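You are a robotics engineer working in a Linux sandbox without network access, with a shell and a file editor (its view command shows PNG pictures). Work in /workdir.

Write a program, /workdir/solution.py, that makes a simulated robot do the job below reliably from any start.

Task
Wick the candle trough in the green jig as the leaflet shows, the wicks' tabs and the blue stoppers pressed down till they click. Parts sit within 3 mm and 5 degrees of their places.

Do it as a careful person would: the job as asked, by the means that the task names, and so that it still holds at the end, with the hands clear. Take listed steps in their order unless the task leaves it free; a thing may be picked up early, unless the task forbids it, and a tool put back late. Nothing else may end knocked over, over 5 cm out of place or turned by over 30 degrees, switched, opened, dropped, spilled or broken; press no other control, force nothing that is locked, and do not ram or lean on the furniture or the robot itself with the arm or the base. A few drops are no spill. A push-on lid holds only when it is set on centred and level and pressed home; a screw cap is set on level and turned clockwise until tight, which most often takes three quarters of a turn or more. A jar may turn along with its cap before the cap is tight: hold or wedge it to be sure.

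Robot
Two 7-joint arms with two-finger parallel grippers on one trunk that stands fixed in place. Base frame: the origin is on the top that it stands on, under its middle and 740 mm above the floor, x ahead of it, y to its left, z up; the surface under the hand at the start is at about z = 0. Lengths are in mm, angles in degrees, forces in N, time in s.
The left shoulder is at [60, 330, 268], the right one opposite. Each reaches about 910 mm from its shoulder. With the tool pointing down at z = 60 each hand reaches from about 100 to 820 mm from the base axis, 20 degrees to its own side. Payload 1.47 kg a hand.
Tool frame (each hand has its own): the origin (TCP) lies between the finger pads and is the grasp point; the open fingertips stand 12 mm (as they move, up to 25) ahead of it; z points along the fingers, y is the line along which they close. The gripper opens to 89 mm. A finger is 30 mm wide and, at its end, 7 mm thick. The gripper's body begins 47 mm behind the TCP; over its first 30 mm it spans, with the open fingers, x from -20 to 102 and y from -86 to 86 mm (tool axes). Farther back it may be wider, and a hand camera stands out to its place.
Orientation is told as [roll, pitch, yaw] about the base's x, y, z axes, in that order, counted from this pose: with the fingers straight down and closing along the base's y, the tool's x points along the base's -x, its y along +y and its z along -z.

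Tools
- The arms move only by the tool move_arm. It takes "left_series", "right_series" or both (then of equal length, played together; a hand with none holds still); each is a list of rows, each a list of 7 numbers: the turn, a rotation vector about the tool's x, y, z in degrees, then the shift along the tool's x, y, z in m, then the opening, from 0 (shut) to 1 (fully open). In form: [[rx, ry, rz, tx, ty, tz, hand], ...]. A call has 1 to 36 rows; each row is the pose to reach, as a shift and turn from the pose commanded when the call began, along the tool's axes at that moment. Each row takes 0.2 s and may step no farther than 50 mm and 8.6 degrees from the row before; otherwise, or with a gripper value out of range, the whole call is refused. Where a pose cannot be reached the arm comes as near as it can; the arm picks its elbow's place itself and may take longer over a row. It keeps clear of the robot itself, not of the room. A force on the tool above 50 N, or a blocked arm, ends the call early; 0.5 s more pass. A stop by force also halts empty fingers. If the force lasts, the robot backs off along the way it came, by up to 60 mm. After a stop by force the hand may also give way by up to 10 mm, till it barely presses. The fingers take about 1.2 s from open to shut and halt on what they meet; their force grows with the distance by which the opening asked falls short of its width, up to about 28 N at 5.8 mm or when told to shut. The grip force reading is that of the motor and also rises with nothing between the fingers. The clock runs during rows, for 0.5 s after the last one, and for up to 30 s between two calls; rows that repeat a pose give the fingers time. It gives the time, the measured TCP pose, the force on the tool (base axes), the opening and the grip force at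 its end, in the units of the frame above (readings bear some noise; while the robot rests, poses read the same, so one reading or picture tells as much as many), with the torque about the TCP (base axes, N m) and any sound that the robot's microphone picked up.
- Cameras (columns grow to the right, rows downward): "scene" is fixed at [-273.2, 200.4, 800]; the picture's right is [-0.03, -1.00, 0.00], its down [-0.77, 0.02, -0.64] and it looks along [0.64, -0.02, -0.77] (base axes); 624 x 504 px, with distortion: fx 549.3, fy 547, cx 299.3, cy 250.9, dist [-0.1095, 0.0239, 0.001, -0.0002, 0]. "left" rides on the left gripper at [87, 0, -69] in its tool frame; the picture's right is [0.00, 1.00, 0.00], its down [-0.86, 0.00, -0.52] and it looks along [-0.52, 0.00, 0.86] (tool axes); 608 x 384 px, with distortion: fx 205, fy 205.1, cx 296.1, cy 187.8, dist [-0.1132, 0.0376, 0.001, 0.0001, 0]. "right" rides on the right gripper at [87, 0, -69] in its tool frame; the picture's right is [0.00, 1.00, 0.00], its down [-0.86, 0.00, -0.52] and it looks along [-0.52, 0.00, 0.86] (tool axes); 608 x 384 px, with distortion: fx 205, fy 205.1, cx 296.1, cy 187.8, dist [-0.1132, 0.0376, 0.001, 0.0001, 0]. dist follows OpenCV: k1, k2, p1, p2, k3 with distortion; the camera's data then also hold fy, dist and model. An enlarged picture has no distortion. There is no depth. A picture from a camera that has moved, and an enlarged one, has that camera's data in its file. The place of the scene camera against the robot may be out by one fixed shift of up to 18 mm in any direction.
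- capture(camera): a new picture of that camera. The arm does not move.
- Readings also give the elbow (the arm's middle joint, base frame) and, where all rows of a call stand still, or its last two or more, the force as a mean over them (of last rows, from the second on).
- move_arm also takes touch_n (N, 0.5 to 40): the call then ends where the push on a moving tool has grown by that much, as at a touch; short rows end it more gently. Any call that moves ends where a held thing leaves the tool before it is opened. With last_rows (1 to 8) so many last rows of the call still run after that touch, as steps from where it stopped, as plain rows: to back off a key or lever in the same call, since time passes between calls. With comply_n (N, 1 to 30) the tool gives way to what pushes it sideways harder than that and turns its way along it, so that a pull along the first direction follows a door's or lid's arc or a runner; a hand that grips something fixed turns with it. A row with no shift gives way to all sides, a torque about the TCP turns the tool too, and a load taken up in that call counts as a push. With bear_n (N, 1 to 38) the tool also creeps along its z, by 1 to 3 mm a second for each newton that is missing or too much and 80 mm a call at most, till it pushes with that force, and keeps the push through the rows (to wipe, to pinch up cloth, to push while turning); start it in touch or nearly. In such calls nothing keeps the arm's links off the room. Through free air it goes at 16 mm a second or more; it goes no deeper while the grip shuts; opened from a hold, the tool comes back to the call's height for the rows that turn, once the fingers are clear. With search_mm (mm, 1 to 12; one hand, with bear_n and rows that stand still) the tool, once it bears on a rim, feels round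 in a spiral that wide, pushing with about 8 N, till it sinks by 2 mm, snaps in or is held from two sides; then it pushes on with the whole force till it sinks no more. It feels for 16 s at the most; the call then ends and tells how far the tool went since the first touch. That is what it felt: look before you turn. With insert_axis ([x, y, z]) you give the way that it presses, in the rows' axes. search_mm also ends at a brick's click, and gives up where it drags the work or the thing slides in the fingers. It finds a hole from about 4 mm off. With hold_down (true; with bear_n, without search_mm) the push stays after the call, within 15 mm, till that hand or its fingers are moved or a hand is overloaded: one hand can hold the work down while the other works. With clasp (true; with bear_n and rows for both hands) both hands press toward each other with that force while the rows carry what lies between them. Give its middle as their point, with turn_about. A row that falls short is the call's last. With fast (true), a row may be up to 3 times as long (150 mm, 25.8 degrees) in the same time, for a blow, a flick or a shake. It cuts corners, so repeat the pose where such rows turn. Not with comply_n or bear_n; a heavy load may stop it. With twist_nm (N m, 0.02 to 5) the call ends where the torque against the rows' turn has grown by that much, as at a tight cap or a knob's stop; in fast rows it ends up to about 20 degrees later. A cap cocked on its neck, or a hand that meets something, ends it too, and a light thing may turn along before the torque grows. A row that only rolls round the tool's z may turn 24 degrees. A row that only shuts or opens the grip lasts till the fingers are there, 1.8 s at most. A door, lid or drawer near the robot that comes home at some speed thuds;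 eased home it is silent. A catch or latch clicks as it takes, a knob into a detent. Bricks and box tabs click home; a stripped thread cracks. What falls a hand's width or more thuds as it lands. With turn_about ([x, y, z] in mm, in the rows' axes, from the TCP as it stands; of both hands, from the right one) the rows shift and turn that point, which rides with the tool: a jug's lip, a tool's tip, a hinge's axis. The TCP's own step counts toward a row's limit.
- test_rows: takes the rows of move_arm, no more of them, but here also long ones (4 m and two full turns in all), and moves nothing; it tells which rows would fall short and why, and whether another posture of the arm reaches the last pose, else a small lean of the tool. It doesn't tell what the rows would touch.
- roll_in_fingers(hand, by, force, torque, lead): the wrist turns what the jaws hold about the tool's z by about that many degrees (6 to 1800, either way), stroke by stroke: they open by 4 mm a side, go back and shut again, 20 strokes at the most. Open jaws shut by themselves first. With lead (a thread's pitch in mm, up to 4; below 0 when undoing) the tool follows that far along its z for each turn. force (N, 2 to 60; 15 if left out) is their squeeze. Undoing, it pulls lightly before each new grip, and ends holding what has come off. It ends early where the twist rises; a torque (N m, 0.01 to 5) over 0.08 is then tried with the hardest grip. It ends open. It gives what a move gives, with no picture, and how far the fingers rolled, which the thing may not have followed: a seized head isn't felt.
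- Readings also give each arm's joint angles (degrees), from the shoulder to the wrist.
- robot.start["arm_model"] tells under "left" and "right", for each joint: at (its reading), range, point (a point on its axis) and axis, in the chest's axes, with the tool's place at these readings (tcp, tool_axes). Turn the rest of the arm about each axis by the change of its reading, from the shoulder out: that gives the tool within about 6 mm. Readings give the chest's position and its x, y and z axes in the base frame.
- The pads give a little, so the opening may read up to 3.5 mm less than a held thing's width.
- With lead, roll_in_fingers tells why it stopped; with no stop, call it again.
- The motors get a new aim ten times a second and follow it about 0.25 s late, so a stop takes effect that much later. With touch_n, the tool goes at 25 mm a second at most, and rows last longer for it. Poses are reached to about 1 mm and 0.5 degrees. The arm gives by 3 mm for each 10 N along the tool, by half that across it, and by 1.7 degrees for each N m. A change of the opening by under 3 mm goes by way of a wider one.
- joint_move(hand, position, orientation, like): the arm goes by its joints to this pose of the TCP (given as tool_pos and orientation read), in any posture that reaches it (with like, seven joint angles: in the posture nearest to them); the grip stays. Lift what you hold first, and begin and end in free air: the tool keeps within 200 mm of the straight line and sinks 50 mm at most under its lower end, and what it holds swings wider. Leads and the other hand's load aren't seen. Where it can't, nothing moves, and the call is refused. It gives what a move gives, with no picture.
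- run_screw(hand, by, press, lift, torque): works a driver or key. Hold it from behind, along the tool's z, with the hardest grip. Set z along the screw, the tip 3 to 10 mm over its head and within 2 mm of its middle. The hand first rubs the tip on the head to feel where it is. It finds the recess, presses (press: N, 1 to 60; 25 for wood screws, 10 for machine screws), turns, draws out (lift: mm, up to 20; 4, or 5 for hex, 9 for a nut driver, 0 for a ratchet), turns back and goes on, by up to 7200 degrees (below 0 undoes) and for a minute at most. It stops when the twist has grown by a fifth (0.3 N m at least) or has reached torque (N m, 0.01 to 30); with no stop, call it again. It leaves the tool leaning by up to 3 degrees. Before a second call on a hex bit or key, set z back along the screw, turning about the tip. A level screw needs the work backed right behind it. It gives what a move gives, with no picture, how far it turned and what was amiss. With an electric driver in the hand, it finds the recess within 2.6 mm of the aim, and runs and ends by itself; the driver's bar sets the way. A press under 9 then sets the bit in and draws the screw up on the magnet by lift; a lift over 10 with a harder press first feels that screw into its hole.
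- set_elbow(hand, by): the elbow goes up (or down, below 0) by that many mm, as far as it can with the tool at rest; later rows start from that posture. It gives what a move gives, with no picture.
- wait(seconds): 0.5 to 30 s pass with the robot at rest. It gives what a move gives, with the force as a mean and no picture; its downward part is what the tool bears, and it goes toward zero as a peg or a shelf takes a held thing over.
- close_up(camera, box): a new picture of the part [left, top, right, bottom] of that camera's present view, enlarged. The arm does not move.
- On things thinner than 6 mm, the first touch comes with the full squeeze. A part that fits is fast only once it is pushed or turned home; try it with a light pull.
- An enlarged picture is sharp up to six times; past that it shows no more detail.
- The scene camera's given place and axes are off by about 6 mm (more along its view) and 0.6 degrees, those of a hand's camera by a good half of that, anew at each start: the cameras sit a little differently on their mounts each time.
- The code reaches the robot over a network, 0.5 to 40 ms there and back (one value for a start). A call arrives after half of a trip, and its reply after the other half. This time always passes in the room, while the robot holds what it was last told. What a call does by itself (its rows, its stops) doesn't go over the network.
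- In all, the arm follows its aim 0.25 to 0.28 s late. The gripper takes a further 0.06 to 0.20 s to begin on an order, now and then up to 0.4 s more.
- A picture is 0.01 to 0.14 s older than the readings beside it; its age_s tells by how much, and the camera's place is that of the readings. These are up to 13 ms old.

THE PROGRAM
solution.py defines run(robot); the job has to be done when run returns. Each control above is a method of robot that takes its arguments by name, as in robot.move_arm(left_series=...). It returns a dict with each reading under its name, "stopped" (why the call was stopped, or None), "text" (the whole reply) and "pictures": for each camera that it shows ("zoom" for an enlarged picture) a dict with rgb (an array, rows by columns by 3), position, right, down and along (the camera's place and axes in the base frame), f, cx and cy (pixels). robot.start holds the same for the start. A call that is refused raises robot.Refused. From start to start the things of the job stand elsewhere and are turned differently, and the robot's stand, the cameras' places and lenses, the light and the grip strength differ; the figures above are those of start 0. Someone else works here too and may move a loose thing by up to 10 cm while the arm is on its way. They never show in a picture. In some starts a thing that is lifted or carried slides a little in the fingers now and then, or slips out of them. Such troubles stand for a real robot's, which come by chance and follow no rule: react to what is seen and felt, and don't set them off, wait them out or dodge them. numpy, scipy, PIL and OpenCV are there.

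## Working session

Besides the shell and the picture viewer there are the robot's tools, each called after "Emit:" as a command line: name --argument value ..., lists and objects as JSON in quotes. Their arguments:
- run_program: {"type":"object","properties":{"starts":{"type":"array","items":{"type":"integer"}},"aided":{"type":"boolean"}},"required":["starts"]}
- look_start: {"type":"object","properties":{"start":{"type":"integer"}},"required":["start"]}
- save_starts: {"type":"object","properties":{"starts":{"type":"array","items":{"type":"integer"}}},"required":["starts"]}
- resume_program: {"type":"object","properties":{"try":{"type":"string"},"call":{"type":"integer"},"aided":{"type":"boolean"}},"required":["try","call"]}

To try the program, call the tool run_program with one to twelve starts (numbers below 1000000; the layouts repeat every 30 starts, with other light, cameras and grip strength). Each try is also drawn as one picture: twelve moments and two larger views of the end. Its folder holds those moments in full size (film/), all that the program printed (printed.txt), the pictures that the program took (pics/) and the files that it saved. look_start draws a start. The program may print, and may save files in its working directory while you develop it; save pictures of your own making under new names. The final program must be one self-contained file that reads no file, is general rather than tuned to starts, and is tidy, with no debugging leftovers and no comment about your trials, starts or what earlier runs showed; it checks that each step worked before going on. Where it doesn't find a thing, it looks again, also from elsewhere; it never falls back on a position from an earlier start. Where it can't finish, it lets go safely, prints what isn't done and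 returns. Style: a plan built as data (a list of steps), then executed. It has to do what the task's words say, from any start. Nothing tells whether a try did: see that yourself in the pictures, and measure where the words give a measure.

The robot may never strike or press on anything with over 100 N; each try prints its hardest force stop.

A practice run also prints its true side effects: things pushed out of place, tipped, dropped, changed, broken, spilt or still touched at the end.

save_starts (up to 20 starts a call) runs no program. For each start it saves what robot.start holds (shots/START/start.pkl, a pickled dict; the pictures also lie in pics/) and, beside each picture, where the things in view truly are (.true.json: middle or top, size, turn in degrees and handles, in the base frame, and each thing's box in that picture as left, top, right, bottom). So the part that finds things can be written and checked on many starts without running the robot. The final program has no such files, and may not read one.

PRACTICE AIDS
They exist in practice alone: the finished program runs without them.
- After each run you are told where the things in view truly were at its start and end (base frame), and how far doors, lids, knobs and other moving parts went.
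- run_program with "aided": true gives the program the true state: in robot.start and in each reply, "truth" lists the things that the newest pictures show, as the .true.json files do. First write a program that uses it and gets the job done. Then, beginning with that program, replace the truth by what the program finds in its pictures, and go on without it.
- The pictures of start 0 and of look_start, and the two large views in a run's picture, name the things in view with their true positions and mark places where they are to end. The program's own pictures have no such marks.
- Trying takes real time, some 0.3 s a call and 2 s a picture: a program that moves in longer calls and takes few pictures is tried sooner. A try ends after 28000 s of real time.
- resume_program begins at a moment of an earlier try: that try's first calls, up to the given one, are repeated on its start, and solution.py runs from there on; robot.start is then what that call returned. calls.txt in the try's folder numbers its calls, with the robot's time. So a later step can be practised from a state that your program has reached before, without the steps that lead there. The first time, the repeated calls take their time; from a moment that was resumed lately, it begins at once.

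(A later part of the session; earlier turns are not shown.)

```bash
cd /workdir && cat parts/p7_cell.py
```

```text
# ---------------------------------------------------------------- the things and where they are

# width: between the fingers; opening: to take it; release: to let it go; floor: height of the fingertips over its foot;
# turns: in how many steps it may be turned; pinches: where on its axis it may be taken when it has fallen over;
# balls: x, y, z, radius that fill it.
Kind = namedtuple("Kind", "width height opening release floor turns pinches balls")
KINDS = {
    "trough": Kind(56, 46, 84, 70, 14, 2, (), [(x, 0, 23, 34) for x in (-66, -33, 0, 33, 66)]),
    "wick": Kind(2.5, WICK_LENGTH, 24, 16, 66, 12, (35, 50, 65, 80), [(0, 0, 4, 10), (0, 0, 30, 4), (0, 0, 55, 4)]),
    "bar": Kind(22, 8, 46, 30, -4, 2, (), [(x, 0, 4, 12) for x in np.linspace(-105, 105, 13)]),
    "stopper": Kind(15, 13, 34, 24, 2, 12, (6.5,), [(0, 0, 4, 10)]),
}


class Thing:
    """state is "loose", "fallen", "held", "lost" or "seated"; home is where it was last taken from."""

    def __init__(self, name, place, holder=None):
        self.name, self.place, self.home, self.holder = name, place, place, holder
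        self.kind, self.shape = KINDS.get(name), SHAPES[name]
        self.state, self.in_hand, self.mishaps = "loose", None, 0

    def bodies(self):
        return bodies(self.name, self.place)

    def solids(self):
        parts = self.shape[0][1] + self.shape[0][2]
        return [solid(self.place @ pose((part.min(0) + part.max(0)) / 2), np.ptp(part, axis=0) / 2) for part in parts]

    def surroundings(self, margin):
        """The corners of a box round it."""
        points = np.vstack(self.shape[0][1] + self.shape[0][2])
        return moved(self.place, box(*zip(points.min(0) - (margin, margin, 0), points.max(0) + (margin, margin, 0))))


class Cell:
    """The robot's hands and what is known of the bench."""

    def __init__(self, robot):
        self.robot, self.things, self.walls, self.sounds = robot, [], [], []
        self.hands = [Hand(self, side) for side in ("left", "right")]
        self.active, self.bench, self.half, self.bare = self.hands[0], None, None, None

    def all(self, name, *states):
        return [thing for thing in self.things if thing.name == name and (not states or thing.state in states)]

    def one(self, name):
        return self.all(name)[0]

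    def other(self, hand):
        return self.hands[hand is self.hands[0]]

    def shift(self, thing, place):
        """Notes a thing's new place; what stands in it goes along."""
        place = max((place, place @ flat(yaw=180)), key=lambda each: each[:3, 0] @ thing.place[:3, 0])
        for each in self.things:
            if each.holder is thing:
                each.place = place @ inv(thing.place) @ each.place
        thing.place = place

    def space(self, hand, alone=False):
        """The obstacles for a hand; if alone, the other arm is taken to have stepped aside as far as it can."""
        face, other = self.one("leaflet").place @ pose((0, -96, 0), (55, 0, 0)), self.other(hand)
        large = [*self.walls, solid(face @ flat(0, 162, -75), (215, 162, 75), 8)]
        if alone:
            large.append(solid(pose(other.chain.foot), (0, 0, 400), 75))
        else:
            centres, radii = other.chain.balls(other.joints, hand_balls(other.width))
            large += [solid(pose(centre), (0, 0, 0), radius + 12) for centre, radius in zip(centres[0], radii)
                      if radius > 15]
        small = [solid(flat(z=-500), (3000, 3000, 500))]
        small += [part for thing in self.things if thing.state in ("loose", "seated") and thing.name != "leaflet"
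                  for part in thing.solids()]
        return Space(large, small)

    def hiding(self, *names):
        """The parts of those things that may hide another."""
        return [part for name in names for thing in self.all(name, "loose", "seated") for part in thing.bodies()]

    def survey(self):
        """Raises both hands, tips their cameras towards the robot and finds everything roughly."""
        views, wrist = [], flat(z=-246)
        for shift, turn in (((0, 0, -60), (0, 0, 0)), ((0, 0, 0), (0, 45, 0))):
            steps = [wrist @ pose(k * np.array(shift), k * np.array(turn)) @ inv(wrist) for k in np.arange(1, 9) / 8]
            rows = [row(step, FULL_OPENING) for step in steps]
            self.hands[0].call(self.robot.move_arm, left_series=rows, right_series=rows)
            views += [hand.look() for hand in self.hands]
        for hand in self.hands:
            hand.aim = hand.tool
            hand.eye.tune(np.vstack([view.rgb for view in views if view.eye is hand.eye]))
        for view in views:
            view.classify()
        self.map_bench(Survey(views))
        survey = Survey(views, self.hiding("leaflet"))
        self.bare = (survey.votes("wood", 0) > 0.6 * survey.votes(None, 0) + 0.1) & self.bench_top(0)
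        for name in ("jig", "trough", "bar"):
            place = survey.find(PATTERNS[name], self.bench_top(20))[0][1]
            self.things.append(Thing(name, raised(place, 12 if name == "bar" else 0)))
        places = [place for _, place in survey.find(PATTERNS["holder"], self.bench_top(20), 2)]
        blue = survey.votes("blue", 22)
        places.sort(key=lambda place: blue[within(place, (65, 20))].sum())
        for name, height, place in zip(("wick", "stopper"), (6, 14), places):
            holder = Thing(name + " holder", place)
            self.things += [holder] + [Thing(name, place @ flat(x, 0, height), holder) for x in SLOTS]

    def map_bench(self, survey):
        """Finds the bench top, the walls that stand at its sides, and the leaflet."""
        self.bench, self.half = survey.bench()
        wall, seen = survey.votes("wall", 0), survey.votes(None, 0)
        for turn, (ahead, across) in zip((0, 90, 180, 270), (self.half, self.half[::-1]) * 2):
            edge = self.bench @ flat(yaw=turn) @ flat(ahead)
            strip = within(edge @ flat(110), (80, across))
            if wall[strip].sum() >= 0.6 * seen[strip].sum():
                self.walls.append(solid(edge @ flat(500), (500, 3000, 3000)))
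        place = survey.find(PATTERNS["leaflet"], self.bench_top(70), turns=360)[0][1]
        self.things.append(Thing("leaflet", place))

    def bench_top(self, margin):
        return within(self.bench, self.half - margin)

    def open_spots(self, near):
        """A few places on bare wood, the farther from walls and things the better, and not far from a point."""
        space = self.space(self.active, True)
        free = cv2.distanceTransform(self.bare.astype("u1"), cv2.DIST_L2, 3)[::5, ::5] * CELL
        points = np.dstack([GRID[::5, ::5], np.zeros(free.shape)])
        free = np.minimum(free, distance(space.small[1:], points))
        score = 4 * np.minimum(free, 70) + np.minimum(distance(space.large + STAND, points + 100 * UP), 200)
        score = np.where(free > 25, score - 0.3 * norm(points - near, axis=2), -np.inf)
        spots = []
        while len(spots) < 4 and np.isfinite(score.max()):
            spots.append(points[np.unravel_index(score.argmax(), score.shape)])
            score[norm(points - spots[-1], axis=2) < 120] = -np.inf
        return spots

    def use(self, hand, postures=()):
        """Makes a hand the working one: the other arm steps aside for the bench and for these postures."""
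        self.active = hand
        self.park(self.other(hand), postures)
        if not hand.eye.calibrated and self.one("jig").state != "lost":
            self.calibrate(hand)

    def park(self, hand, postures):
        """Draws an arm up and away from the work and from where the other arm is going, unless it is well away."""
        chain, balls = hand.chain, hand.balls()
        choices = chain.random.uniform((-165, -60, -20, 35, 0, 40, 0), (165, 20, 20, 140, 0, 110, 0), (800, 7))
        choices = np.vstack([hand.joints, choices + hand.joints * np.eye(7)[6]])
        centres, radii = chain.balls(choices, balls)
        centres, radii = centres[:, radii > 20], radii[radii > 20]

        def crowding(points, sizes, wanted):
            gaps = (cdist(centres.reshape(-1, 3), points) - sizes).min(1).reshape(len(choices), -1) - radii
            return (np.maximum(0, 1 - gaps / wanted) ** 2).sum(1)

        work = [thing.place[:3, 3] + z * UP for thing in self.things for z in (150, 300, 450)
                if thing.name == "jig" or thing.kind and thing.state != "seated"]
        cost = 20 * crowding(work, 0, 300)
        if len(postures):
            theirs, sizes = self.other(hand).chain.balls(np.array(postures), balls)
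            cost += 150 * crowding(theirs[:, sizes > 20].reshape(-1, 3), np.tile(sizes[sizes > 20], len(theirs)), 130)
        free = chain.clearance(choices, balls, self.space(hand))
        cost += 3 * np.maximum(0, 50 - free) + 0.15 * norm((centres - chain.foot)[..., :2], axis=2).max(1)
        cost += 0.1 * abs(choices - hand.joints).sum(1) + 0.05 * centres[..., 2].max(1)
        cost[1:] += np.where(free[1:] > 15, 25, np.inf)
        for index in np.argsort(cost)[:8]:
            try:
                return hand.travel(choices[index]) if index else None
            except Trouble:
                continue

    def in_sight(self, hand, tools, point):
        """Whether the hand's camera, at these tool poses, would see a point past the mast and the leaflet."""
        cameras = (np.array(tools) @ hand.mount)[:, None, :3, 3]
        rays = point + np.linspace(0.15, 1, 20)[:, None] * (cameras - point)
        return distance(STAND + self.space(hand, True).large, rays).min(1) > 6

    def visit(self, hand, point, away, yaws, tilts):
        """Brings the camera to where it sees a point from that far away, clear of the fingers; false if it can't."""
        seen = hand.mount[:3, 3] + away * np.array([-0.26, 0, 0.966])
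        tools = [flat(*point, yaw) @ pose(turn=(0, tilt, 0)) @ FINGERS_DOWN @ pose(-seen)
                 for yaw in yaws for tilt in tilts]
        tracks = [[tool] for tool, free in zip(tools, self.in_sight(hand, tools, point)) if free]
        try:
            return bool(tracks) and hand.reach(tracks) >= 0
        except Trouble:
            return False

    def calibrate(self, hand):
        """Views the jig from all round, which tells both where it is and how the camera sits."""
        jig, views = self.one("jig"), []
        hand.grip(FULL_OPENING)
        for count, yaw in enumerate(yaw_of(hand.aim @ FINGERS_DOWN) + np.arange(0, 360, 60)):
            away, tilts = (280, (15, 25)) if count % 2 else (205, (0, -10))
            point, near = jig.place[:3, 3] + 20 * UP, yaw + np.array([0, -20, 20])
            if self.visit(hand, point, away, near, tilts) or self.visit(hand, point, away + 60, near, (0, 20, 40)):
                views.append(hand.look(jig.surroundings(10)))
        hiding = self.hiding("trough", "bar", "leaflet")
        place, match = fit(jig.shape, jig.place, views, reach=16, hiding=hiding, calibrate=True) if views else (0, 0)
        if len(views) < 3 or match < 0.5:
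            hand.eye.fix = np.eye(4)
            jig.state = "loose" if self.other(hand).eye.calibrated else "lost"
            raise Trouble(f"the {hand.side} camera can't make out the jig")
        jig.place, hand.eye.calibrated = place, True
```

```bash
cd /workdir && cat parts/p8_take.py
```

```text
# ---------------------------------------------------------------- taking a part

TILTS = (0, -15, 15, -30, 30)
LIFT = 115.0  # a part is taken from this far above
CLEAR = 128.0  # the height of a part's foot at which it passes over the wicks
STEADY = (2, 0.7, 0.15, 0.2, 0.3, 0.2)  # how well a held part's pose is known: along the pads, across them, up
SLIDING = (0.6, 0.7, 6, 0.3, 3, 0.3)  # and how it may sink and swing between the pads


def standing_holds(thing):
    """Costs and tool poses, in its own frame, for a part that stands; a tilted finger takes it nearer to its corner."""
    kind = thing.kind
    for tilt in TILTS:
        side = 1 if tilt >= 0 else -1
        corner = flat(side * 15 * (1 - abs(tilt) / 45) ** 1.5, 0, max(kind.floor, 2 - thing.place[2, 3]))
        yield 0, corner @ pose(turn=(0, tilt, 0)) @ FINGERS_DOWN @ flat(side * 15, 0, -fingertip(kind.width))


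def fallen_holds(thing, beneath):
    """The same for a part that has fallen over: the pads' lower corners go as far past its axis as there is room."""
    kind = thing.kind
    corners = box((-15, 0, 15), np.linspace(-1, 1, 7) * (kind.opening / 2 + 7), (0.5,))
    for along, turn, tilt in itertools.product(kind.pinches, (-90, 90), (0, -15, 15, -30, 30, -45, 45, -55, 55)):
        heading = yaw_of(thing.place @ flat(yaw=90)) + turn
        point = flat(*moved(thing.place, (0, 0, along)), heading) @ pose(turn=(0, tilt, 0)) @ FINGERS_DOWN
        for margin, room in ((6, 1), (4.5, 0.6), (3.5, 0.6), (2.5, 0.4), (1.3, -1)):
            tips = point @ flat(np.sign(tilt) * (15 - margin), 0, margin)
            if distance(beneath, moved(tips, corners)).min() > room:
                yield 100 / margin, inv(thing.place) @ tips @ flat(z=-fingertip(kind.width))
                break


def spun(place, turns):
    return [place @ flat(yaw=yaw) for yaw in np.linspace(0, 360, turns, endpoint=False)]


def track(tool, height):
    """Three poses on the way straight down to a tool pose."""
    return [raised(tool, height), raised(tool, height / 2), tool]


def set_tracks(places, in_hand):
    return [track(place @ inv(in_hand), CLEAR - place[2, 3]) for place in places]


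def pick_tracks(cell, hand, thing, hold):
    """The tool's tracks down to a part, and an added cost for those from which the camera would not see it."""
    places = spun(thing.place, thing.kind.turns if abs(thing.place[2, 2]) > 0.95 else 1)
    tracks = [track(place @ hold, LIFT) for place in places]
    return tracks, np.where(cell.in_sight(hand, [poses[0] for poses in tracks], thing.place[:3, 3] + 8 * UP), 0, 60)


def choose(cell, thing, places, barred):
    """The hand and the hold that suit both taking a part and bringing it to one of the places, with the postures."""
    kind, options, least, best = thing.kind, [], np.inf, None
    holds = fallen_holds(thing, cell.space(cell.active).small) if thing.state == "fallen" else standing_holds(thing)
    for (cost, hold), hand in itertools.product(holds, cell.hands):
        tilts = tilt_of(np.array([thing.place, places[0]]) @ hold)
        key = hand.side, *np.round(np.r_[hold[2, :3] * 10, hold[2, 3] / 8])
        cost += barred[key] + 0.4 * tilts.sum() + tilts @ tilts / 100
        if tilts.max() < 63:
            options.append((cost + 12 * (hand is not cell.active) + 12 * (not hand.eye.calibrated), key, hand, hold))
    for cost, key, hand, hold in sorted(options, key=lambda option: option[0]):
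        space, postures = cell.space(hand, alone=True), []
        for (tracks, extra), opening in ((pick_tracks(cell, hand, thing, hold), kind.opening),
                                         ((set_tracks(places, inv(hold)), 0), kind.release)):
            if cost < least:
                costs, joints = hand.chain.postures(np.array(tracks), hand_balls(opening), space, None)
                cost += (costs + extra).min()
                postures += list(joints[(costs + extra).argmin()])
        if cost < least:
            least, best = cost, (key, hand, hold, postures)
    return best


def measure(cell, thing, views, reach):
    """Updates the place of a part on the bench, and of its holder, from views; false if it is not there."""
    holder = thing.holder
    if holder and thing.name == "wick":
        place, match = fit(SHAPES["pockets"], holder.place, views, reach=reach, hiding=cell.hiding("wick"))
        place = place @ inv(holder.place) @ thing.place
        match = min(match, fit(thing.shape, place, views, (1, 1, 0, 0, 0, 0), 2.5)[1])
    else:
        place, match = fit(thing.shape, thing.place, views, reach=reach, pivot=flat(*thing.place[:3, 3]))
    if match < 0.45 or apart(place, thing.place) > 1.5 * reach:
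        return False
    if holder:
        cell.shift(holder, place @ inv(thing.place) @ holder.place)
    thing.place = place
    return True


def confirm(cell, hand, thing, reach):
    """Looks whether a part still is within reach (mm) of where it was."""
    view = hand.look(np.vstack([each.surroundings(reach) for each in (thing, thing.holder) if each]))
    if not measure(cell, thing, [view], reach):
        thing.state = "lost"
        raise Trouble(f"the {thing.name} is not where it was")


def pick(cell, hand, thing, hold):
    """Takes a part, looking at it all the way down, and lifts it."""
    kind = thing.kind
    hand.grip(kind.opening)
    tracks, extra = pick_tracks(cell, hand, thing, hold)
    thing.place = tracks[hand.reach(tracks, extra)][-1] @ inv(hold)
    confirm(cell, hand, thing, 16)
    hand.glide(raised(thing.place @ hold, kind.height - kind.floor + 12))
    confirm(cell, hand, thing, 4)
    if hand.glide(thing.place @ hold, 4 if thing.state == "fallen" else 25, touch=5):
        if apart(hand.tool, thing.place @ hold) > 3:
            thing.state = "lost"
            raise Trouble(f"the fingers met something on the way to the {thing.name}")
        hand.glide(hand.tool)
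    confirm(cell, hand, thing, 3)
    hand.grip(0)
    if abs(hand.width - kind.width + 0.5) > 1.2 + kind.width / 10:
        thing.state = "lost"
        raise Trouble(f"the fingers did not close on the {thing.name}")
    thing.in_hand = inv(hand.tool) @ thing.place
    thing.in_hand[1, 3] = 0
    hand.load, thing.state, thing.home, thing.holder = thing, "held", thing.place, None
    hand.glide(raised(hand.aim, 100))


def check_hold(hand):
    """Looks how the part lies in the fingers now; returns the picture."""
    thing = hand.load
    thing.place = hand.tool @ thing.in_hand
    view = hand.look(np.vstack([thing.surroundings(8), thing.place[:3, 3] - 30 * UP]))
    expected = hand.tool @ thing.in_hand
    pads = flat(*moved(hand.tool, (0, 0, 18)), yaw_of(hand.tool))
    place, match = fit(thing.shape, expected, [view], STEADY, 3, pivot=pads)
    if match < 0.75 or abs((inv(pads) @ (place - expected))[0, 3]) > 1.1:
        slid, better = fit(thing.shape, expected, [view], SLIDING, 10, pivot=pads)
        place, match = (slid, better) if better > match - 0.05 else (place, match)
    if match < 0.4:
        raise Trouble(f"the {thing.name} has shifted in the fingers")
    thing.place, thing.in_hand = place, inv(hand.tool) @ place
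    return view


def let_go(hand, state):
    thing, hand.load = hand.load, None
    thing.place, thing.state = hand.tool @ thing.in_hand, state
    hand.grip(thing.kind.release)


def put_down(hand, places):
    """Sets the held part down at the best of some places, which are given a little too high."""
    thing = hand.load
    tracks = set_tracks(places, thing.in_hand)
    hover, _, goal = tracks[hand.reach(tracks, balls=hand_balls(thing.kind.release))]
    if not hand.glide(goal, touch=4):
        hand.glide(raised(goal, -24), 1, touch=3)
    let_go(hand, "lost")
    hand.rise(hover[2, 3])
```

```bash
cd /workdir && cat parts/p9_recover.py
```

```text
# ---------------------------------------------------------------- finding a thing again

ANYHOW = (10, 10, 10, 10, 10, 10)
TUMBLED = (4, 4, 4, 20, 20, 0)


def look_round(cell, middle, span):
    """Pictures of the bench within span of a point, slanting in from four sides or as many as a hand gets to."""
    views = []
    for hand in (cell.active, cell.other(cell.active)):
        if len(views) < 3:
            cell.use(hand)
            for yaw in yaw_of(hand.aim @ FINGERS_DOWN) + np.array([0, 90, 180, 270]):
                yaws = yaw + np.array([0, -25, 25])
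                if (cell.visit(hand, middle, 150 + span, yaws, (-25, -12))
                        or cell.visit(hand, middle, 200 + span, yaws, (0, 25))):
                    views.append(hand.look(middle + box((-span, span), (-span, span), (0,))))
    return views


def find_flat(cell, thing, views, middle, span):
    """Looks for the jig, the trough, the bar or a part's holder; true if the thing is then in view."""
    target = thing.holder or thing
    near = cell.bench_top(0) & (norm(GRID - middle[:2], axis=2) < 1.5 * span)
    for _, place in Survey(views, cell.hiding("leaflet")).find(PATTERNS[target.name.split()[-1]], near, 2):
        if thing.holder:
            place, match = fit(target.shape, place, views, reach=14)
        else:
            place, match = fit(target.shape, raised(place, 6), views, ANYHOW, 16)
        if match > (0.55 if thing.kind else 0.3):
            cell.shift(target, place if thing.kind else flat(*place[:2, 3], 0, yaw_of(place)))
            return not thing.holder or measure(cell, thing, views, 4)
    return False


class Sighting:
    """Tells, for points in space, how well several pictures agree on a wick or stopper that is not accounted for."""

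    def __init__(self, cell, name, views, middle):
        self.views, self.images, self.cell = views, [], cell
        self.known = [part for thing in cell.all(name, "loose", "seated") for part in thing.solids()]
        for view in views:
            image = view.colours["blue"]
            if name == "wick":
                scale = view.focal[0] / norm(view.camera[:3, 3] - middle)
                level = view.rgb.min(2)
                ground = cv2.morphologyEx(level, cv2.MORPH_OPEN, np.ones((int(4 * scale + 4) | 1,) * 2, "u1"))
                image = ramp((level - ground) / (ground + 30), 0.05, 0.35)
            self.images.append(np.where(view.sight(cell.hiding("leaflet")) == FAR, image, -1).astype("f4"))

    def at(self, points):
        """points is (rows, columns, 3); the picture that agrees best is left out, since it may show mere glare."""
        values = np.array([sample(image, view.project(points)[0], -1) for view, image in zip(self.views, self.images)])
        seen, values = values > -0.1, np.maximum(values, 0)
        score = (values.sum(0) - values.max(0)) / np.maximum(seen.sum(0) - 1, 1.5)
        on_bench = (abs(moved(inv(self.cell.bench), points)[..., :2]) < self.cell.half).all(2)
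        return score * on_bench * (distance(self.known, points) > 4) * (points[..., 2] > -1)

    def best(self, middle, span, pitch, count):
        """The points over the bench round middle at which the pictures agree best, and their scores."""
        steps = np.arange(-span, span, pitch)
        plane, found = middle + np.stack(np.meshgrid(steps, steps, [0]), -1)[:, :, 0], []
        for z in np.arange(1, 80, pitch):
            score = self.at(plane + z * UP).ravel()
            top = np.argsort(-score)[:count]
            found.append(np.column_stack([plane.reshape(-1, 3)[top] + z * UP, score[top]]))
        found = np.vstack(found)
        found = found[np.argsort(-found[:, 3])[:count]]
        return found[:, :3], found[:, 3]


def stray_wicks(sighting, middle, span):
    """The two poses, tab at either end, of the best wick-long line."""
    points = sighting.best(middle, span, 1.5, 1000)[0]
    a, b = points[np.random.default_rng(0).integers(len(points), size=(2, 60000))]
    keep = np.nonzero(abs(norm(b - a, axis=1) - 55) < 35)[0][:6000]
    if not keep.size:
        return []
    axes = (b - a)[keep] / norm((b - a)[keep], axis=1, keepdims=True)
    lines = (a + b)[keep, None] / 2 + np.arange(-96, 97, 3)[:, None] * axes[:, None]
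    sums = np.cumsum(sighting.at(lines), 1)
    score = 2 * (sums[:, 35:-5] - sums[:, 5:-35]) - (sums[:, 40:] - sums[:, :-40])
    line, start = np.unravel_index(score.argmax(), score.shape)
    centre = lines[line, start + 20] + 1.5 * axes[line]
    return [pointing(centre - WICK_LENGTH / 2 * axis, axis) for axis in (axes[line], -axes[line])] * bool(score.max() > 5)


def stray_stoppers(sighting, middle, span):
    """The poses in which a stopper may rest at the best blue blob."""
    points, score = sighting.best(middle, span, 2.5, 150)
    near = cdist(points, points) < 11
    blob = near[(near @ score).argmax()]
    if score[blob].sum() < 20:
        return []
    centre = np.average(points[blob], 0, score[blob])
    attitudes = [(0, 0), (0, 180), *itertools.product(range(0, 360, 45), (49, 90))]
    return [flat(*centre, yaw) @ pose(turn=(0, lean, 0)) @ flat(z=-6) for yaw, lean in attitudes]


def find_stray(cell, thing, views, middle, span):
    """Looks for a wick or a stopper that may lie anyhow, then looks closer; true if it is found."""
    strays, centre = (stray_wicks, flat(z=45)) if thing.name == "wick" else (stray_stoppers, flat(z=6))
    guesses = strays(Sighting(cell, thing.name, views, middle), middle, span)
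    if guesses:
        middle, span = (guesses[0] @ centre)[:3, 3] * (1, 1, 0), centre[2, 3] + 20
        views = look_round(cell, middle + 10 * UP, span)
        guesses = strays(Sighting(cell, thing.name, views, middle), middle, span) if len(views) > 1 else []
    fits = [fit(thing.shape, guess, views, TUMBLED, 4, pivot=guess @ centre) for guess in guesses]
    place, match = max(fits, key=lambda each: each[1], default=(None, 0))
    if match > 0.5:
        standing = lean_of(place) < 7
        thing.place = pointing((place @ centre)[:3, 3], UP if standing else place[:3, 2]) @ inv(centre)
        thing.state, thing.holder = "loose" if standing else "fallen", None
    return match > 0.5


def search(cell, thing):
    """Looks for a lost thing round where it was last, then farther and farther out."""
    last, small = thing.place[:3, 3] * (1, 1, 0), thing.name in ("wick", "stopper")
    tiles = [np.r_[point, 0] for point in GRID[::60, ::60][cell.bench_top(40)[::60, ::60]] if norm(point) < 800]
    tiles.sort(key=lambda tile: norm(tile - last))
    for middle, span in [(last, 110), (last, 200), *((tile, 170) for tile in tiles)]:
        views = look_round(cell, middle, span)
        if len(views) > 1 and (thing.holder or not small) and find_flat(cell, thing, views, middle, span):
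            thing.state = "loose"
        if thing.state != "lost" or len(views) > 1 and small and find_stray(cell, thing, views, middle, span):
            return
    raise Hopeless(f"the {thing.name} is nowhere to be seen")
```

```bash
cd /workdir && cat parts/pa_seat.py
```

```text
# ---------------------------------------------------------------- seating a part

NUDGES = ((0, 0), (0, 0), (1.3, 0), (-1.3, 0), (0, 1.3), (0, -1.3))  # along the tool's x and y


def approach(hand, goal, height, step=25.0):
    """Sinks to that height over goal and settles there; false if something is in the way."""
    if hand.glide(raised(goal, height), step, touch=8):
        return False
    hand.settle(raised(goal, height))
    return True


def press(hand, goal, force, stride):
    """Pushes towards goal and past it, bit by bit, till something clicks or takes that force; true if it clicked."""
    sounds = hand.cell.sounds
    before = len(sounds)
    for height in np.arange(hand.aim[2, 3] - goal[2, 3] - stride, -12, -stride):
        if hand.force[2] > force or "snap" in sounds[before:]:
            break
        hand.glide(raised(goal, height), 1, give=True)
    return "snap" in sounds[before:]


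def set_down(hand, goal, gates):
    """Lowers the held part through each gate till it bears, and centres it; false if it is blocked."""
    for gate, step in zip(gates, (25, 2)):
        if not approach(hand, goal, gate + 2, step):
            return False
    hand.glide(raised(goal, -6), 1, touch=8)
    gap = hand.tool[2, 3] - goal[2, 3]
    if gap < 4.5:
        hand.glide(raised(goal, gap + 1), give=True)
        hand.settle(raised(goal, gap + 1))
    return gap < 4.5


def snap_in(hand, goal, gates):
    """Presses the held wick's tab into its ring; false if it does not click."""
    before = len(hand.cell.sounds)
    if approach(hand, goal, gates[0] + 2):
        press(hand, goal, 10, 1.5)
    return "snap" in hand.cell.sounds[before:]


def thread_on(hand, goal, gates):
    """Brings the wick's tip just into the held stopper, to let that slide down: a firm hand would lever the tab out."""
    if approach(hand, goal, gates[0] + 1, 4):
        for _ in range(7):
            if hand.force[2] > 4:
                break
            if hand.tool[2, 3] - goal[2, 3] < gates[0] - 1.4:
                return True
            hand.glide(raised(hand.aim, -0.8))
    return False


def release_places(step, thing, seat):
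    """The ways in which a part can stand over its seat, at the height of the last gate."""
    return spun(raised(seat, step.gates[-1] - seat[2, 3]), thing.kind.turns)


def seat_part(hand, step, seat):
    """Carries the held part over its seat, puts it in and lets go; a stopper is lined up with the tip of its wick."""
    thing = hand.load
    tracks = set_tracks(release_places(step, thing, seat), thing.in_hand)
    seat = spun(seat, thing.kind.turns)[hand.reach(tracks, balls=hand_balls(thing.kind.release))]
    hover = hand.aim[2, 3]
    for nudge in NUDGES:
        view, target = check_hold(hand), seat
        if thing.name == "stopper":
            rise = WICK_TOP - BAR_TOP
            tip, match = fit(SHAPES["tip"], raised(seat, rise), [view], (2, 2, 0, 0, 0, 0), 2.5, thing.bodies())
            target = raised(tip, -rise) if match > 0.7 else seat
        goal = target @ inv(thing.in_hand)
        goal = flat(*moved(flat(yaw=yaw_of(goal)), (*nudge, 0))) @ goal
        if step.insert(hand, goal, [gate - seat[2, 3] for gate in step.gates]):
            let_go(hand, "seated")
            thing.place = target
        hand.rise(hover, 2 if thing.name == "bar" else 25)
        if not hand.load:
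            return
    raise Trouble(f"the {thing.name} does not go in")


def press_on(cell, thing):
    """Presses a seated wick by its tip, or a stopper with a finger on each side of its wick.

    Returns how far above the part's seated height the fingers stopped.
    """
    hand, point = cell.active, thing.place[:3, 3] + thing.kind.height * UP
    opening, force, stride = (0, 5, 0.8) if thing.name == "wick" else (9, 12, 1.2)
    hand.grip(opening)
    ways = list(itertools.product(yaw_of(hand.aim @ FINGERS_DOWN) + np.arange(0, 360, 30), TILTS))
    goals = [flat(*point, yaw) @ pose(turn=(0, tilt, 0)) @ FINGERS_DOWN @ flat(z=-fingertip(opening))
             for yaw, tilt in ways]
    hover = CLEAR + 12 - point[2]
    tracks = [track(raised(goal, 14), hover - 14) for goal in goals]
    goal = goals[hand.reach(tracks, [1.2 * abs(tilt) for _, tilt in ways])]
    before = len(cell.sounds)
    hand.glide(raised(goal, 4 if thing.name == "wick" else 8), 2, touch=4)
    if "snap" not in cell.sounds[before:]:
        press(hand, goal, force, stride)
    height = hand.tool[2, 3] - goal[2, 3]
    hand.rise(goal[2, 3] + hover, 2)
    return height


def secure(cell, seat):
    """Presses the seated parts, the nearest first, till each has clicked, and once more for each tab that popped out."""
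    parts = cell.all("stopper", "seated") + cell.all("wick", "seated")
    queue = sorted(parts, key=lambda part: round(norm((part.place - seat)[:2, 3]) / 55))
    for _ in range(14):
        owed = len(parts) + cell.sounds.count("pop") - cell.sounds.count("snap")
        if owed <= 0 or not queue:
            cell.sounds += ["snap"] * owed
            return
        part, before = queue.pop(0), len(cell.sounds)
        height = press_on(cell, part)
        if "snap" not in cell.sounds[before:] and height < -6:
            part.state = "lost"
            raise Trouble(f"a {part.name} is not in its place")
        if "snap" not in cell.sounds[before:] and height > 3:
            raise Trouble(f"a {part.name} does not go down")
        if "pop" in cell.sounds[before:]:
            queue.insert(0, min(cell.all("wick", "seated"), key=lambda wick: apart(wick.place, part.place)))
    raise Trouble("a wick's tab does not stay in its ring")


def inspect(cell, things):
    """Looks at the jig from both sides; returns those of the seated things that are not seen at their places."""
    hand, jig, views, amiss = cell.active, cell.one("jig"), [], []
    for turn in (60, 240):
        yaws = yaw_of(jig.place) + turn + np.array([0, 30, 60, -25, 85])
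        if cell.visit(hand, jig.place[:3, 3] + 60 * UP, 240, yaws, (0, -12, 15)):
            views.append(hand.look(moved(jig.place, box((-130, 130), (-45, 45), (0, 110)))))
    for thing in things if views else ():
        hiding = {"trough": [moved(jig.place, part) for part in POSTS + GUIDES] + cell.hiding("bar"),
                  "bar": cell.hiding("stopper")}.get(thing.name, [])
        shape, place = thing.shape, thing.place
        if thing.name == "wick":
            shape, place = SHAPES["tip"], raised(place, WICK_LENGTH)
        seen, match = fit(shape, place, views, (2, 2, 1, 1, 1, 1), 4, hiding)
        _say("## check", thing.name, (inv(place) @ seen)[:3, 3], "q%.2f" % match)
        if match < (0.3 if thing.name == "wick" else 0.65) or (abs((seen - place)[:3, 3]) > (3, 3, 5)).any():
            amiss.append(thing)
    return amiss


# ---------------------------------------------------------------- the plan

# A part goes to x, z of its base. Gates are the heights of its foot at which it passes something tight on the way.
Step = namedtuple("Step", "part base x z gates insert")
PLAN = [
    Step("trough", "jig", 0, PLATE_TOP, (68, 22), set_down),
    *(Step("wick", "trough", x, RING_FLOOR - PLATE_TOP, (21.5,), snap_in) for x in SEATS),
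    Step("bar", "jig", 0, POCKET_FLOOR, (WICK_TOP, 68), set_down),
    *(Step("stopper", "trough", x, BAR_TOP - PLATE_TOP, (WICK_TOP + 5,), thread_on) for x in SEATS),
]


def seat_of(cell, step):
    return cell.one(step.base).place @ flat(step.x, 0, step.z)


def fetch(cell, step, thing, barred):
    """Takes a part so that it can go to its seat; a fallen one may first be stood up or laid down in the open."""
    aims = [release_places(step, thing, seat_of(cell, step))]
    if thing.state == "fallen":
        spots = [place for spot in cell.open_spots(thing.place[:3, 3]) for place in spun(flat(*spot), 6)]
        lying = [raised(spot, 18) @ pose(turn=(0, 90, 0)) for spot in spots]
        aims = [[raised(spot, 8) for spot in spots] if thing.name == "wick" else aims[0], lying]
    for places in filter(len, aims):
        choice = choose(cell, thing, places, barred)
        if choice:
            key, hand, hold, postures = choice
            _say("## STEP", step.part, thing.state, key, "lean %.0f" % lean_of(places[0]))
            barred[key] += 50
            cell.use(hand, postures)
            pick(cell, hand, thing, hold)
            if places[0][2, 3] < 20 and thing.kind.pinches:
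                put_down(hand, places)
            return
    raise Trouble(f"no hand can take the {thing.name} and seat it")


def back_off(cell):
    """Puts back what the working hand holds and lifts the hand out of the way."""
    hand = cell.active
    if hand.load:
        hand.rise(hand.aim[2, 3] + CLEAR - (hand.tool @ hand.load.in_hand)[2, 3], 2)
        put_down(hand, [raised(hand.load.home, 8)])
    hand.grip(max(hand.opening, min(hand.width + 20, FULL_OPENING)))
    hand.rise(170)


def carry_out(cell, step):
    """Does one step of the plan; after a mishap it finds the part again and has another go."""
    barred, thing, shaken = Counter(), None, False
    for _ in range(12):
        _mark(cell, step)
        if not thing or thing.state != "seated":
            thing = min(cell.all(step.part, "held", "lost", "fallen", "loose"), key=lambda each: each.mishaps // 3)
        try:
            if shaken:
                shaken = False
                back_off(cell)
            for each in (cell.one("jig"), thing):
                if each.state == "lost":
                    search(cell, each)
            if thing.state != "seated":
                fetch(cell, step, thing, barred)
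            if thing.state == "held":
                seat_part(cell.active, step, seat_of(cell, step))
            if thing.state == "seated":
                secure(cell, seat_of(cell, step))
                if step.insert is not set_down or not inspect(cell, [thing]):
                    return
                thing.state = "lost"
                raise Trouble(f"the {thing.name} does not sit right")
        except Trouble as trouble:
            print(f"{trouble}; trying again")
            thing.mishaps, shaken = thing.mishaps + 1, True
    raise Hopeless(f"the {step.part} could not be put in")


def give_up(cell):
    """Puts back what is held or, failing that, lowers it till it bears and lets it go there."""
    hand = cell.active
    for lower in (False, True):
        try:
            if lower and hand.load:
                hand.glide(raised(hand.aim, -hand.aim[2, 3]), touch=4)
                let_go(hand, "lost")
            return back_off(cell)
        except Trouble as trouble:
            print(trouble)


def run(robot):
    cell, remaining = Cell(robot), list(PLAN)
    try:
        cell.survey()
        while remaining:
            carry_out(cell, remaining[0])
            remaining.pop(0)
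        amiss = inspect(cell, [thing for thing in cell.things if thing.state == "seated"])
        secure(cell, cell.one("jig").place)
        print(f"Not seen in place: {', '.join(thing.name for thing in amiss)}" if amiss else "The trough is wicked.")
    except (Hopeless, Trouble) as trouble:
        print(f"Stopped, as {trouble}. Not done: {', '.join(step.part for step in remaining) or 'the last check'}")
        give_up(cell)
```

```bash
cd /workdir && cat parts/p5_chain.py parts/p6_hand.py
```

```text
# ---------------------------------------------------------------- kinematics and free space

Space = namedtuple("Space", "large small")  # solids to keep well away from, and solids that the fingers work among


def solid(place, half, radius=0.0):
    """An obstacle: a box with these half sizes, padded by radius."""
    return inv(place).astype("f4"), np.array(half, "f4"), radius


def distance(solids, points):
    """How far points are from the nearest solid."""
    least = np.full(points.shape[:-1], 1e3, "f4")
    for to_local, half, radius in solids:
        x, y, z = (abs(points @ to_local[i, :3] + to_local[i, 3]) - half[i] for i in range(3))
        outside = np.sqrt(np.maximum(x, 0) ** 2 + np.maximum(y, 0) ** 2 + np.maximum(z, 0) ** 2)
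        least = np.minimum(least, outside + np.minimum(np.maximum(np.maximum(x, y), z), 0) - radius)
    return least


# The robot's fixed parts: the mast with its foot, plate and head, and the feet of the arms.
STAND = [solid(flat(z=0), (0, 0, 10), 50), solid(flat(z=60), (0, 0, 10), 40), solid(flat(-11, 0, 105), (86, 24, 8), 3),
         solid(pose((-92, 0, 490), (0, -13.7, 0)), (0, 0, 390), 21), solid(flat(-170, 0, 930), (60, 100, 60), 40),
         solid(flat(60, 330), (0, 0, 150), 58), solid(flat(60, -330), (0, 0, 150), 58)]

# Balls that fill the links of an upright arm: link, ahead of its foot, towards the mast, height, radius.
LINK_BALLS = np.array([
    (1, 0, 0, 210, 52), (1, 0, 0, 268, 54), (1, 0, 60, 268, 56),
    (2, 0, 72, 285, 54), (2, 0, 72, 345, 54), (2, 0, 35, 385, 54), (2, 0, 0, 400, 52), (2, 0, 0, 450, 50),
    (3, 12, 25, 500, 50), (3, 12, -25, 500, 50), (3, 52, 55, 561, 50), (3, 52, 0, 561, 48), (3, 52, -55, 561, 50),
    (4, 20, 45, 620, 48), (4, 20, -45, 620, 48), (4, -15, 20, 670, 48), (4, -15, -20, 670, 48), (4, -25, 0, 730, 46),
    (5, -25, 0, 780, 44), (5, -25, 25, 840, 38), (5, -25, -25, 840, 38), (5, -25, 35, 900, 42), (5, -25, -35, 900, 42),
    (6, -65, 0, 903, 44), (6, -101, 0, 903, 44), (6, -101, 0, 945, 43), (6, -101, 0, 985, 42)], float)


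def fingertip(opening):
    """How far the fingertips stand ahead of the tool point."""
    return np.sqrt(55 ** 2 - (opening / 2 - 8.7) ** 2) - 30


def finger_parts(opening):
    """The convex parts of the gripper that its own camera sees, in the tool frame."""
    tip, gap = fingertip(opening), opening / 2
    parts = [box((-28, 28), (-52, 52), (-47, -75))]
    for side in (-1, 1):
        parts += [box((-15.5, 15.5), (side * gap, side * (gap + 7.5)), (tip + 0.5, tip - 40)),
                  box((-15.5, 15.5), (side * (gap + 5), side * (gap + 15)), (tip - 10, tip - 45)),
                  box((-19, 19), (side * (gap + 4), side * (60 + 0.6 * gap)), (tip - 33, -75))]
    return parts


def hand_balls(opening):
    """Balls (x, y, z, radius in the tool frame) that fill the gripper and its camera."""
    tip, gap = fingertip(opening), opening / 2
    balls = [(0, 0, -72, 29), (0, 0, -100, 33), (-40, 0, -88, 22), (-40, 0, -108, 22),
             (94, 0, -84, 22), (52, 0, -114, 11), (70, 0, -102, 11)]
    for side in (-1, 1):
        balls += [(0, side * 25, -72, 29), (0, side * 22, -100, 33), (0, side * 14, -128, 39), (0, side * 16, -162, 39),
                  (0, side * (gap + 16), tip - 45, 16), (0, side * (44 + 0.6 * gap), tip - 72, 17)]
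        balls += [(x, side * (gap + 6), tip - back, 7) for x in (-8, 8) for back in (7, 22)]
    return np.array(balls, float)


class Chain:
    """One arm's kinematics and rough shape."""

    def __init__(self, start, side):
        model, chest = start["arm_model"][side], np.array(start["chest position"], float)
        self.home, self.limits = np.array(model["at"], float), np.array(model["range"], float)
        self.points = np.array(model["point"], float) + chest
        self.axes = np.array(model["axis"], float) / norm(model["axis"], axis=1, keepdims=True)
        self.cross = np.cross(np.eye(3), self.axes[:, None])
        self.tool = pose(np.array(model["tcp"]) + chest)
        self.tool[:3, :3] = Rotation.from_matrix(np.array(model["tool_axes"]).T).as_matrix()
        self.foot = self.points[0] * (1, 1, 0)
        self.link = LINK_BALLS[:, 0].astype(int)
        upright = LINK_BALLS[:, 1:4] * (1, -np.sign(self.foot[1]), 1) + self.foot
        back = inv(self.links(np.zeros((1, 7)))[0, self.link])
        self.centres = np.einsum("kij,kj->ki", back[:, :3, :3], upright) + back[:, :3, 3]
        self.random = np.random.default_rng(0)

    def links(self, joints):
        """How each link has moved from its home posture; joints is (n, 7)."""
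        angle = np.radians(joints - self.home)[..., None, None]
        step = np.tile(np.eye(4), (len(joints), 7, 1, 1))
        step[..., :3, :3] += np.sin(angle) * self.cross + (1 - np.cos(angle)) * (self.cross @ self.cross)
        step[..., :3, 3] = self.points - np.einsum("nkij,kj->nki", step[..., :3, :3], self.points)
        links = [np.tile(np.eye(4), (len(joints), 1, 1))]
        for joint in range(7):
            links.append(links[-1] @ step[:, joint])
        return np.stack(links, 1)

    def forward(self, joints):
        return self.links(np.atleast_2d(joints))[:, 7] @ self.tool

    def solve(self, goals, joints, rounds=20):
        """Joint angles near the given ones for tool poses, and whether they reach them."""
        joints = np.array(joints, float)
        for _ in range(rounds):
            links = self.links(joints)
            tool = links[:, 7] @ self.tool
            axes = np.einsum("nkij,kj->nki", links[:, :7, :3, :3], self.axes)
            points = np.einsum("nkij,kj->nki", links[:, :7, :3, :3], self.points) + links[:, :7, :3, 3]
            turn = goals[..., :3, :3] @ tool[:, :3, :3].transpose(0, 2, 1)
            spin = (turn - turn.transpose(0, 2, 1))[:, (2, 0, 1), (1, 2, 0)] / 2
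            angle = np.arctan2(norm(spin, axis=1), (np.trace(turn, axis1=1, axis2=2) - 1) / 2)
            error = np.hstack([(goals[..., :3, 3] - tool[:, :3, 3]) / 300,
                               spin * (angle / (norm(spin, axis=1) + 1e-12))[:, None]])
            slopes = np.concatenate([np.cross(axes, tool[:, None, :3, 3] - points) / 300, axes], 2)
            normal = slopes.transpose(0, 2, 1) @ slopes + 1e-3 * np.eye(6)
            change = np.degrees(slopes @ np.linalg.solve(normal, error[..., None]))[..., 0]
            joints += change / np.maximum(1, abs(change).max(1, keepdims=True) / 35)
        return joints, norm(error, axis=1) < 2e-3

    def slack(self, joints):
        return np.minimum(joints - self.limits[:, 0], self.limits[:, 1] - joints)

    def balls(self, joints, hand):
        """The centres and radii of the balls of the links, then of the hand."""
        links = self.links(np.atleast_2d(joints))
        own, tool = links[:, self.link], links[:, 7] @ self.tool
        arm = np.einsum("nkij,kj->nki", own[..., :3, :3], self.centres) + own[..., :3, 3]
        tip = hand[:, :3] @ tool[:, :3, :3].transpose(0, 2, 1) + tool[:, None, :3, 3]
        return np.hstack([arm, tip]).astype("f4"), np.r_[LINK_BALLS[:, 4], hand[:, 3]].astype("f4")

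    def room(self, joints, hand, space):
        """How near the arm comes to large things and to itself (n), and each of its balls to small things (n, k)."""
        centres, radii = self.balls(joints, hand)
        link = np.r_[self.link, np.full(len(hand), 7)]
        large = distance(space.large, centres) - radii
        large[:, link == 1] = 1e3
        large[:, link > 2] = np.minimum(large, distance(STAND, centres) - radii)[:, link > 2]
        a, b = np.nonzero((link[:, None] >= link + 3) & (link[:, None] >= 5))
        own = norm(centres[:, a] - centres[:, b], axis=2) - radii[a] - radii[b]
        return np.minimum(large.min(1), own.min(1)), distance(space.small, centres[:, link > 3]) - radii[link > 3]

    def clearance(self, joints, hand, space):
        large, small = self.room(joints, hand, space)
        return np.minimum(large, small.min(1))

    def postures(self, tracks, hand, space, now):
        """For tracks (n, k) of tool poses, the cost and the joint angles (n, k, 7) of the best posture for each."""
        swings = np.array([-75, -35, 0, 35, 75])
        goals = np.repeat(tracks, len(swings), 0)
        wrist = goals[:, 0, :3, 3] - 246 * goals[:, 0, :3, 2] - self.foot
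        bearing = np.degrees(np.arctan2(wrist[:, 1], wrist[:, 0])) * self.axes[0, 2]
        swing = np.tile(swings, len(tracks))
        joints = np.tile([0.0, -15, 0, 115, 0, 80, 0], (len(goals), 1))
        joints[:, 0], joints[:, 2] = bearing + swing, -swing
        joints, good = self.solve(goals[:, 0], joints, 25)
        path = [(joints + 180) % 360 - 180]
        for k in range(1, tracks.shape[1]):
            joints, reached = self.solve(goals[:, k], path[-1], 6)
            path.append(joints)
            good &= reached
        path = np.stack(path, 1)
        slack = self.slack(path).min(1)
        good &= slack.min(1) > 4
        cost = np.where(good, 0.0, np.inf)
        if good.any():
            large, small = self.room(path[good].reshape(-1, 7), hand, space)
            large, small = large.reshape(good.sum(), -1).min(1), small.reshape(good.sum(), path.shape[1], -1).min(1)
            cost[good] = np.where((large > 4) & (small.min(1) > 0), 0.04 * np.maximum(0, 40 - large) ** 2, np.inf)
            cost[good] += 0.2 * np.maximum(0, 10 - small).sum(1)
        cost += (np.maximum(0, 20 - slack).sum(1) + np.maximum(0, 20 - abs(path[:, :, 5])).max(1)
                 + abs(path[:, 0, [2, 4]]) @ (0.06, 0.04))
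        if now is not None:
            cost += 0.04 * abs(path[:, 0] - now).sum(1)
        cost = cost.reshape(len(tracks), -1)
        return cost.min(1), path.reshape(cost.shape + path.shape[1:])[np.arange(len(cost)), cost.argmin(1)]

    def route(self, start, goal, hand, space, most_tilt):
        """Postures from start to goal between which the joints can go straight."""
        ends = np.array([start, goal])
        need = min(15, self.clearance(ends, hand, space).min() - 2)
        lifted = [self.solve(raised(self.forward(ends), by), ends, 10)[0] for by in (30, 70, 130, 220)]
        share = self.random.random((600, 1))
        spread = self.random.normal(size=(600, 7)) * self.random.choice([8, 20, 40], (600, 1))
        between = np.vstack([*lifted, start + share * (goal - start) + spread])
        between = between[(self.slack(between).min(1) > 4) & (tilt_of(self.forward(between)) < most_tilt - 15)]
        nodes = np.vstack([ends, between[self.clearance(between, hand, space) > need + 5][:200]])
        places = self.forward(nodes)[:, :3, 3]
        weights = norm(nodes[:, None] - nodes, axis=2) + 0.4 * norm(places[:, None] - places, axis=2) + 10
        checked = set()
        for _ in range(1500):
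            lengths, before = dijkstra(weights, indices=1, return_predecessors=True)
            if np.isinf(lengths[0]):
                break
            path = [0]
            while path[-1] != 1:
                path.append(before[path[-1]])
            for a, b in zip(path, path[1:]):
                if (a, b) not in checked:
                    line = np.linspace(nodes[a], nodes[b], 2 + int(abs(nodes[a] - nodes[b])[:6].max() / 2
                                                                   + abs(nodes[a] - nodes[b])[6] / 8))
                    if self.clearance(line, hand, space).min() < need or tilt_of(self.forward(line)).max() > most_tilt:
                        weights[a, b] = weights[b, a] = 0
                        break
                    checked.add((a, b))
            else:
                return nodes[path]
        raise Trouble("no free way for the arm")


# ---------------------------------------------------------------- one hand

FULL_OPENING = 89.0
BALL = np.vstack([ring(np.cos(a), np.sin(a))[::4] for a in np.radians([-70, -35, 0, 35, 70])])


def row(change, opening):
    return [*turn_of(change).tolist(), *(change[:3, 3] / 1000).tolist(), opening / FULL_OPENING]


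class Hand:
    """Moves one arm, keeps track of its commanded pose and takes its pictures."""

    def __init__(self, cell, side):
        self.cell, self.robot, self.side = cell, cell.robot, side
        self.chain = Chain(self.robot.start, side)
        self.note(self.robot.start)
        self.aim, self.opening, self.load = self.tool, FULL_OPENING, None
        picture = self.robot.start["pictures"][side]
        camera = pose(picture["position"])
        camera[:3, :3] = Rotation.from_matrix(np.transpose([picture[k] for k in ("right", "down", "along")])).as_matrix()
        self.eye, self.mount = Eye(), inv(self.tool) @ camera
        self.lens = View(picture, self.eye, camera)

    def note(self, reply):
        turn = Rotation.from_euler("xyz", reply[self.side + "_orientation"], degrees=True).as_rotvec(degrees=True)
        self.tool = pose(reply[self.side + "_tool_pos"], turn) @ FINGERS_DOWN
        self.joints = np.array(reply[self.side + "_joint angles"], float)
        self.width, self.force = reply[self.side + "_gripper_width"], np.array(reply[self.side + "_force"])

    def call(self, control, **arguments):
        """Runs one of the robot's controls and says why it stopped, if it did."""
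        try:
            reply = control(**arguments)
        except self.robot.Refused as refusal:
            raise Trouble(f"a move of the {self.side} arm was refused: {refusal}") from None
        for hand in self.cell.hands:
            hand.note(reply)
        self.cell.sounds += re.findall("snap|pop", "".join(re.findall("^heard.*", reply["text"], re.MULTILINE)))
        if self.load and ("left the tool" in (reply["stopped"] or "") or self.width < self.load.kind.width / 2 - 0.2):
            self.aim = self.tool
            self.load.place, self.load.state = self.tool @ self.load.in_hand, "lost"
            name, self.load = self.load.name, None
            raise Slipped(f"the {name} left the fingers")
        return reply["stopped"]

    def rows(self, goal, step):
        """Rows along the straight way to goal that ease into it."""
        change = inv(self.aim) @ goal
        length = max(norm(change[:3, 3]), 4 * norm(turn_of(change)), 1e-6)
        left, stride = [0.0], min(1.0, step)
        while left[-1] + stride < length:
            left.append(left[-1] + stride)
            stride = min(2 * stride, step)
        shares = 1 - np.array(left[::-1]) / length
        return [row(pose(share * change[:3, 3], share * turn_of(change)), self.opening) for share in shares]

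    def glide(self, goal, step=25.0, touch=None, give=False):
        """Goes straight to goal by up to step mm a row; true if a push of touch N ended that early."""
        start = self.aim
        step = max(step, max(apart(start, goal), 4 * norm(turn_of(inv(start) @ goal))) / 30)
        options = {"touch_n": touch} if touch else {}
        stopped = self.call(self.robot.move_arm, **{self.side + "_series": self.rows(goal, step)}, **options)
        if stopped and "as was asked" in stopped:
            way, change = goal[:3, 3] - start[:3, 3], inv(start) @ goal
            share = np.clip((self.tool - start)[:3, 3] @ way / max(way @ way, 1e-6), 0, 1)
            self.aim = start @ pose(share * change[:3, 3], share * turn_of(change))
            return True
        if stopped or apart(self.tool, goal) > (12 if touch or give else 6):
            self.aim = self.tool
            raise Trouble(f"the {self.side} hand did not get where it was sent ({stopped or 'out of reach'})")
        self.aim = goal
        return False

    def settle(self, goal):
        """Nudges the hand till it reads as right over goal, since the joints stick and slip by a millimetre."""
        for count in range(8):
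            error = (goal - self.tool)[:2, 3]
            if norm(error) < 0.35:
                return
            lead = np.clip((self.aim - goal)[:2, 3] + 0.6 * error, -1, 1)
            self.glide(flat(*lead, 0.3 * (count % 2)) @ goal, 2, give=True)

    def rise(self, height, step=25.0):
        """Goes straight up to that height, unless it is there already."""
        if height > self.aim[2, 3]:
            self.glide(raised(self.aim, height - self.aim[2, 3]), step)

    def can_glide(self, *goals):
        """Whether the arm, as it stands, can go straight through these poses."""
        rows = [row(inv(self.aim) @ goal, self.opening) for goal in goals]
        return "fall short" not in " ".join(self.robot.test_rows(**{self.side + "_series": rows}))

    def grip(self, opening):
        self.opening = opening
        self.call(self.robot.move_arm, **{self.side + "_series": [row(np.eye(4), opening)]})

    def balls(self):
        """The balls of the hand and of what it holds."""
        balls = hand_balls(self.width)
        if self.load:
            own = np.array(self.load.kind.balls, float)
            balls = np.vstack([balls, np.column_stack([moved(self.load.in_hand, own[:, :3]), own[:, 3]])])
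        return balls

    def travel(self, joints):
        """Goes to a posture along a free way, in short hops so that the robot keeps to that way."""
        route = self.chain.route(self.joints, joints, self.balls(), self.cell.space(self), 85 if self.load else 150)
        for start, end in zip(route, route[1:]):
            hops = 1 + int(max(abs(end - start)[:6].max() / 40, abs(end - start)[6] / 120))
            for posture in np.linspace(start, end, hops + 1)[1:]:
                goal = self.chain.forward(posture)[0]
                angles = Rotation.from_matrix((goal @ FINGERS_DOWN)[:3, :3]).as_euler("xyz", degrees=True)
                stopped = self.call(self.robot.joint_move, hand=self.side, position=goal[:3, 3].tolist(),
                                    orientation=angles.tolist(), like=posture.tolist())
                self.aim = self.tool if stopped else goal
                if stopped:
                    raise Trouble(f"the {self.side} arm was stopped: {stopped}")

    def reach(self, tracks, extra=0.0, balls=None, usable=None):
        """Goes to the start of the best of some tracks and returns its index."""
        balls = hand_balls(self.opening) if balls is None else balls
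        cost, joints = self.chain.postures(np.array(tracks), balls, self.cell.space(self), self.joints)
        cost, reason = cost + extra, f"the {self.side} hand can't get there"
        for index in np.argsort(cost)[:5]:
            if np.isinf(cost[index]):
                break
            try:
                self.travel(joints[index, 0])
            except Slipped:
                raise
            except Trouble as trouble:
                reason = str(trouble)
                continue
            if len(tracks[index]) == 1 or self.can_glide(*tracks[index][1:]):
                return index
        raise Trouble(reason)

    def look(self, points=None):
        """A picture from where the hand is: enlarged round some points, or the whole view."""
        self.call(self.robot.wait, seconds=1.0)
        low, high = np.zeros(2), self.lens.size
        if points is not None:
            pixels = self.lens.project(points, self.tool @ self.mount @ self.eye.fix)[0]
            size = np.clip(np.ptp(pixels, axis=0) + 12, self.lens.size / 6, self.lens.size)
            low = np.clip((pixels.min(0) + pixels.max(0) - size) / 2, 0, self.lens.size - size)
            high = low + size
        if ((high - low) / self.lens.size).max() > 0.6:
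            picture = self.robot.capture(camera=self.side)["pictures"][self.side]
        else:
            box_ = [int(value) for value in (*low, *high)]
            picture = self.robot.close_up(camera=self.side, box=box_)["pictures"]["zoom"]
        return View(picture, self.eye, self.tool @ self.mount, self.robot_parts())

    def robot_parts(self):
        """The convex parts of the robot that may show in this hand's picture."""
        parts = [moved(self.tool, part) for part in finger_parts(self.width)]
        parts += [moved(inv(to_local), (box(*zip(-half, half))[:, None] + radius * BALL).reshape(-1, 3))
                  for to_local, half, radius in STAND]
        for hand in self.cell.hands:
            centres, radii = hand.chain.balls(hand.joints, hand_balls(hand.width))
            count = 13 if hand is self else len(radii)
            parts += [centre + radius * BALL for centre, radius in zip(centres[0, :count], radii)]
        return parts
```

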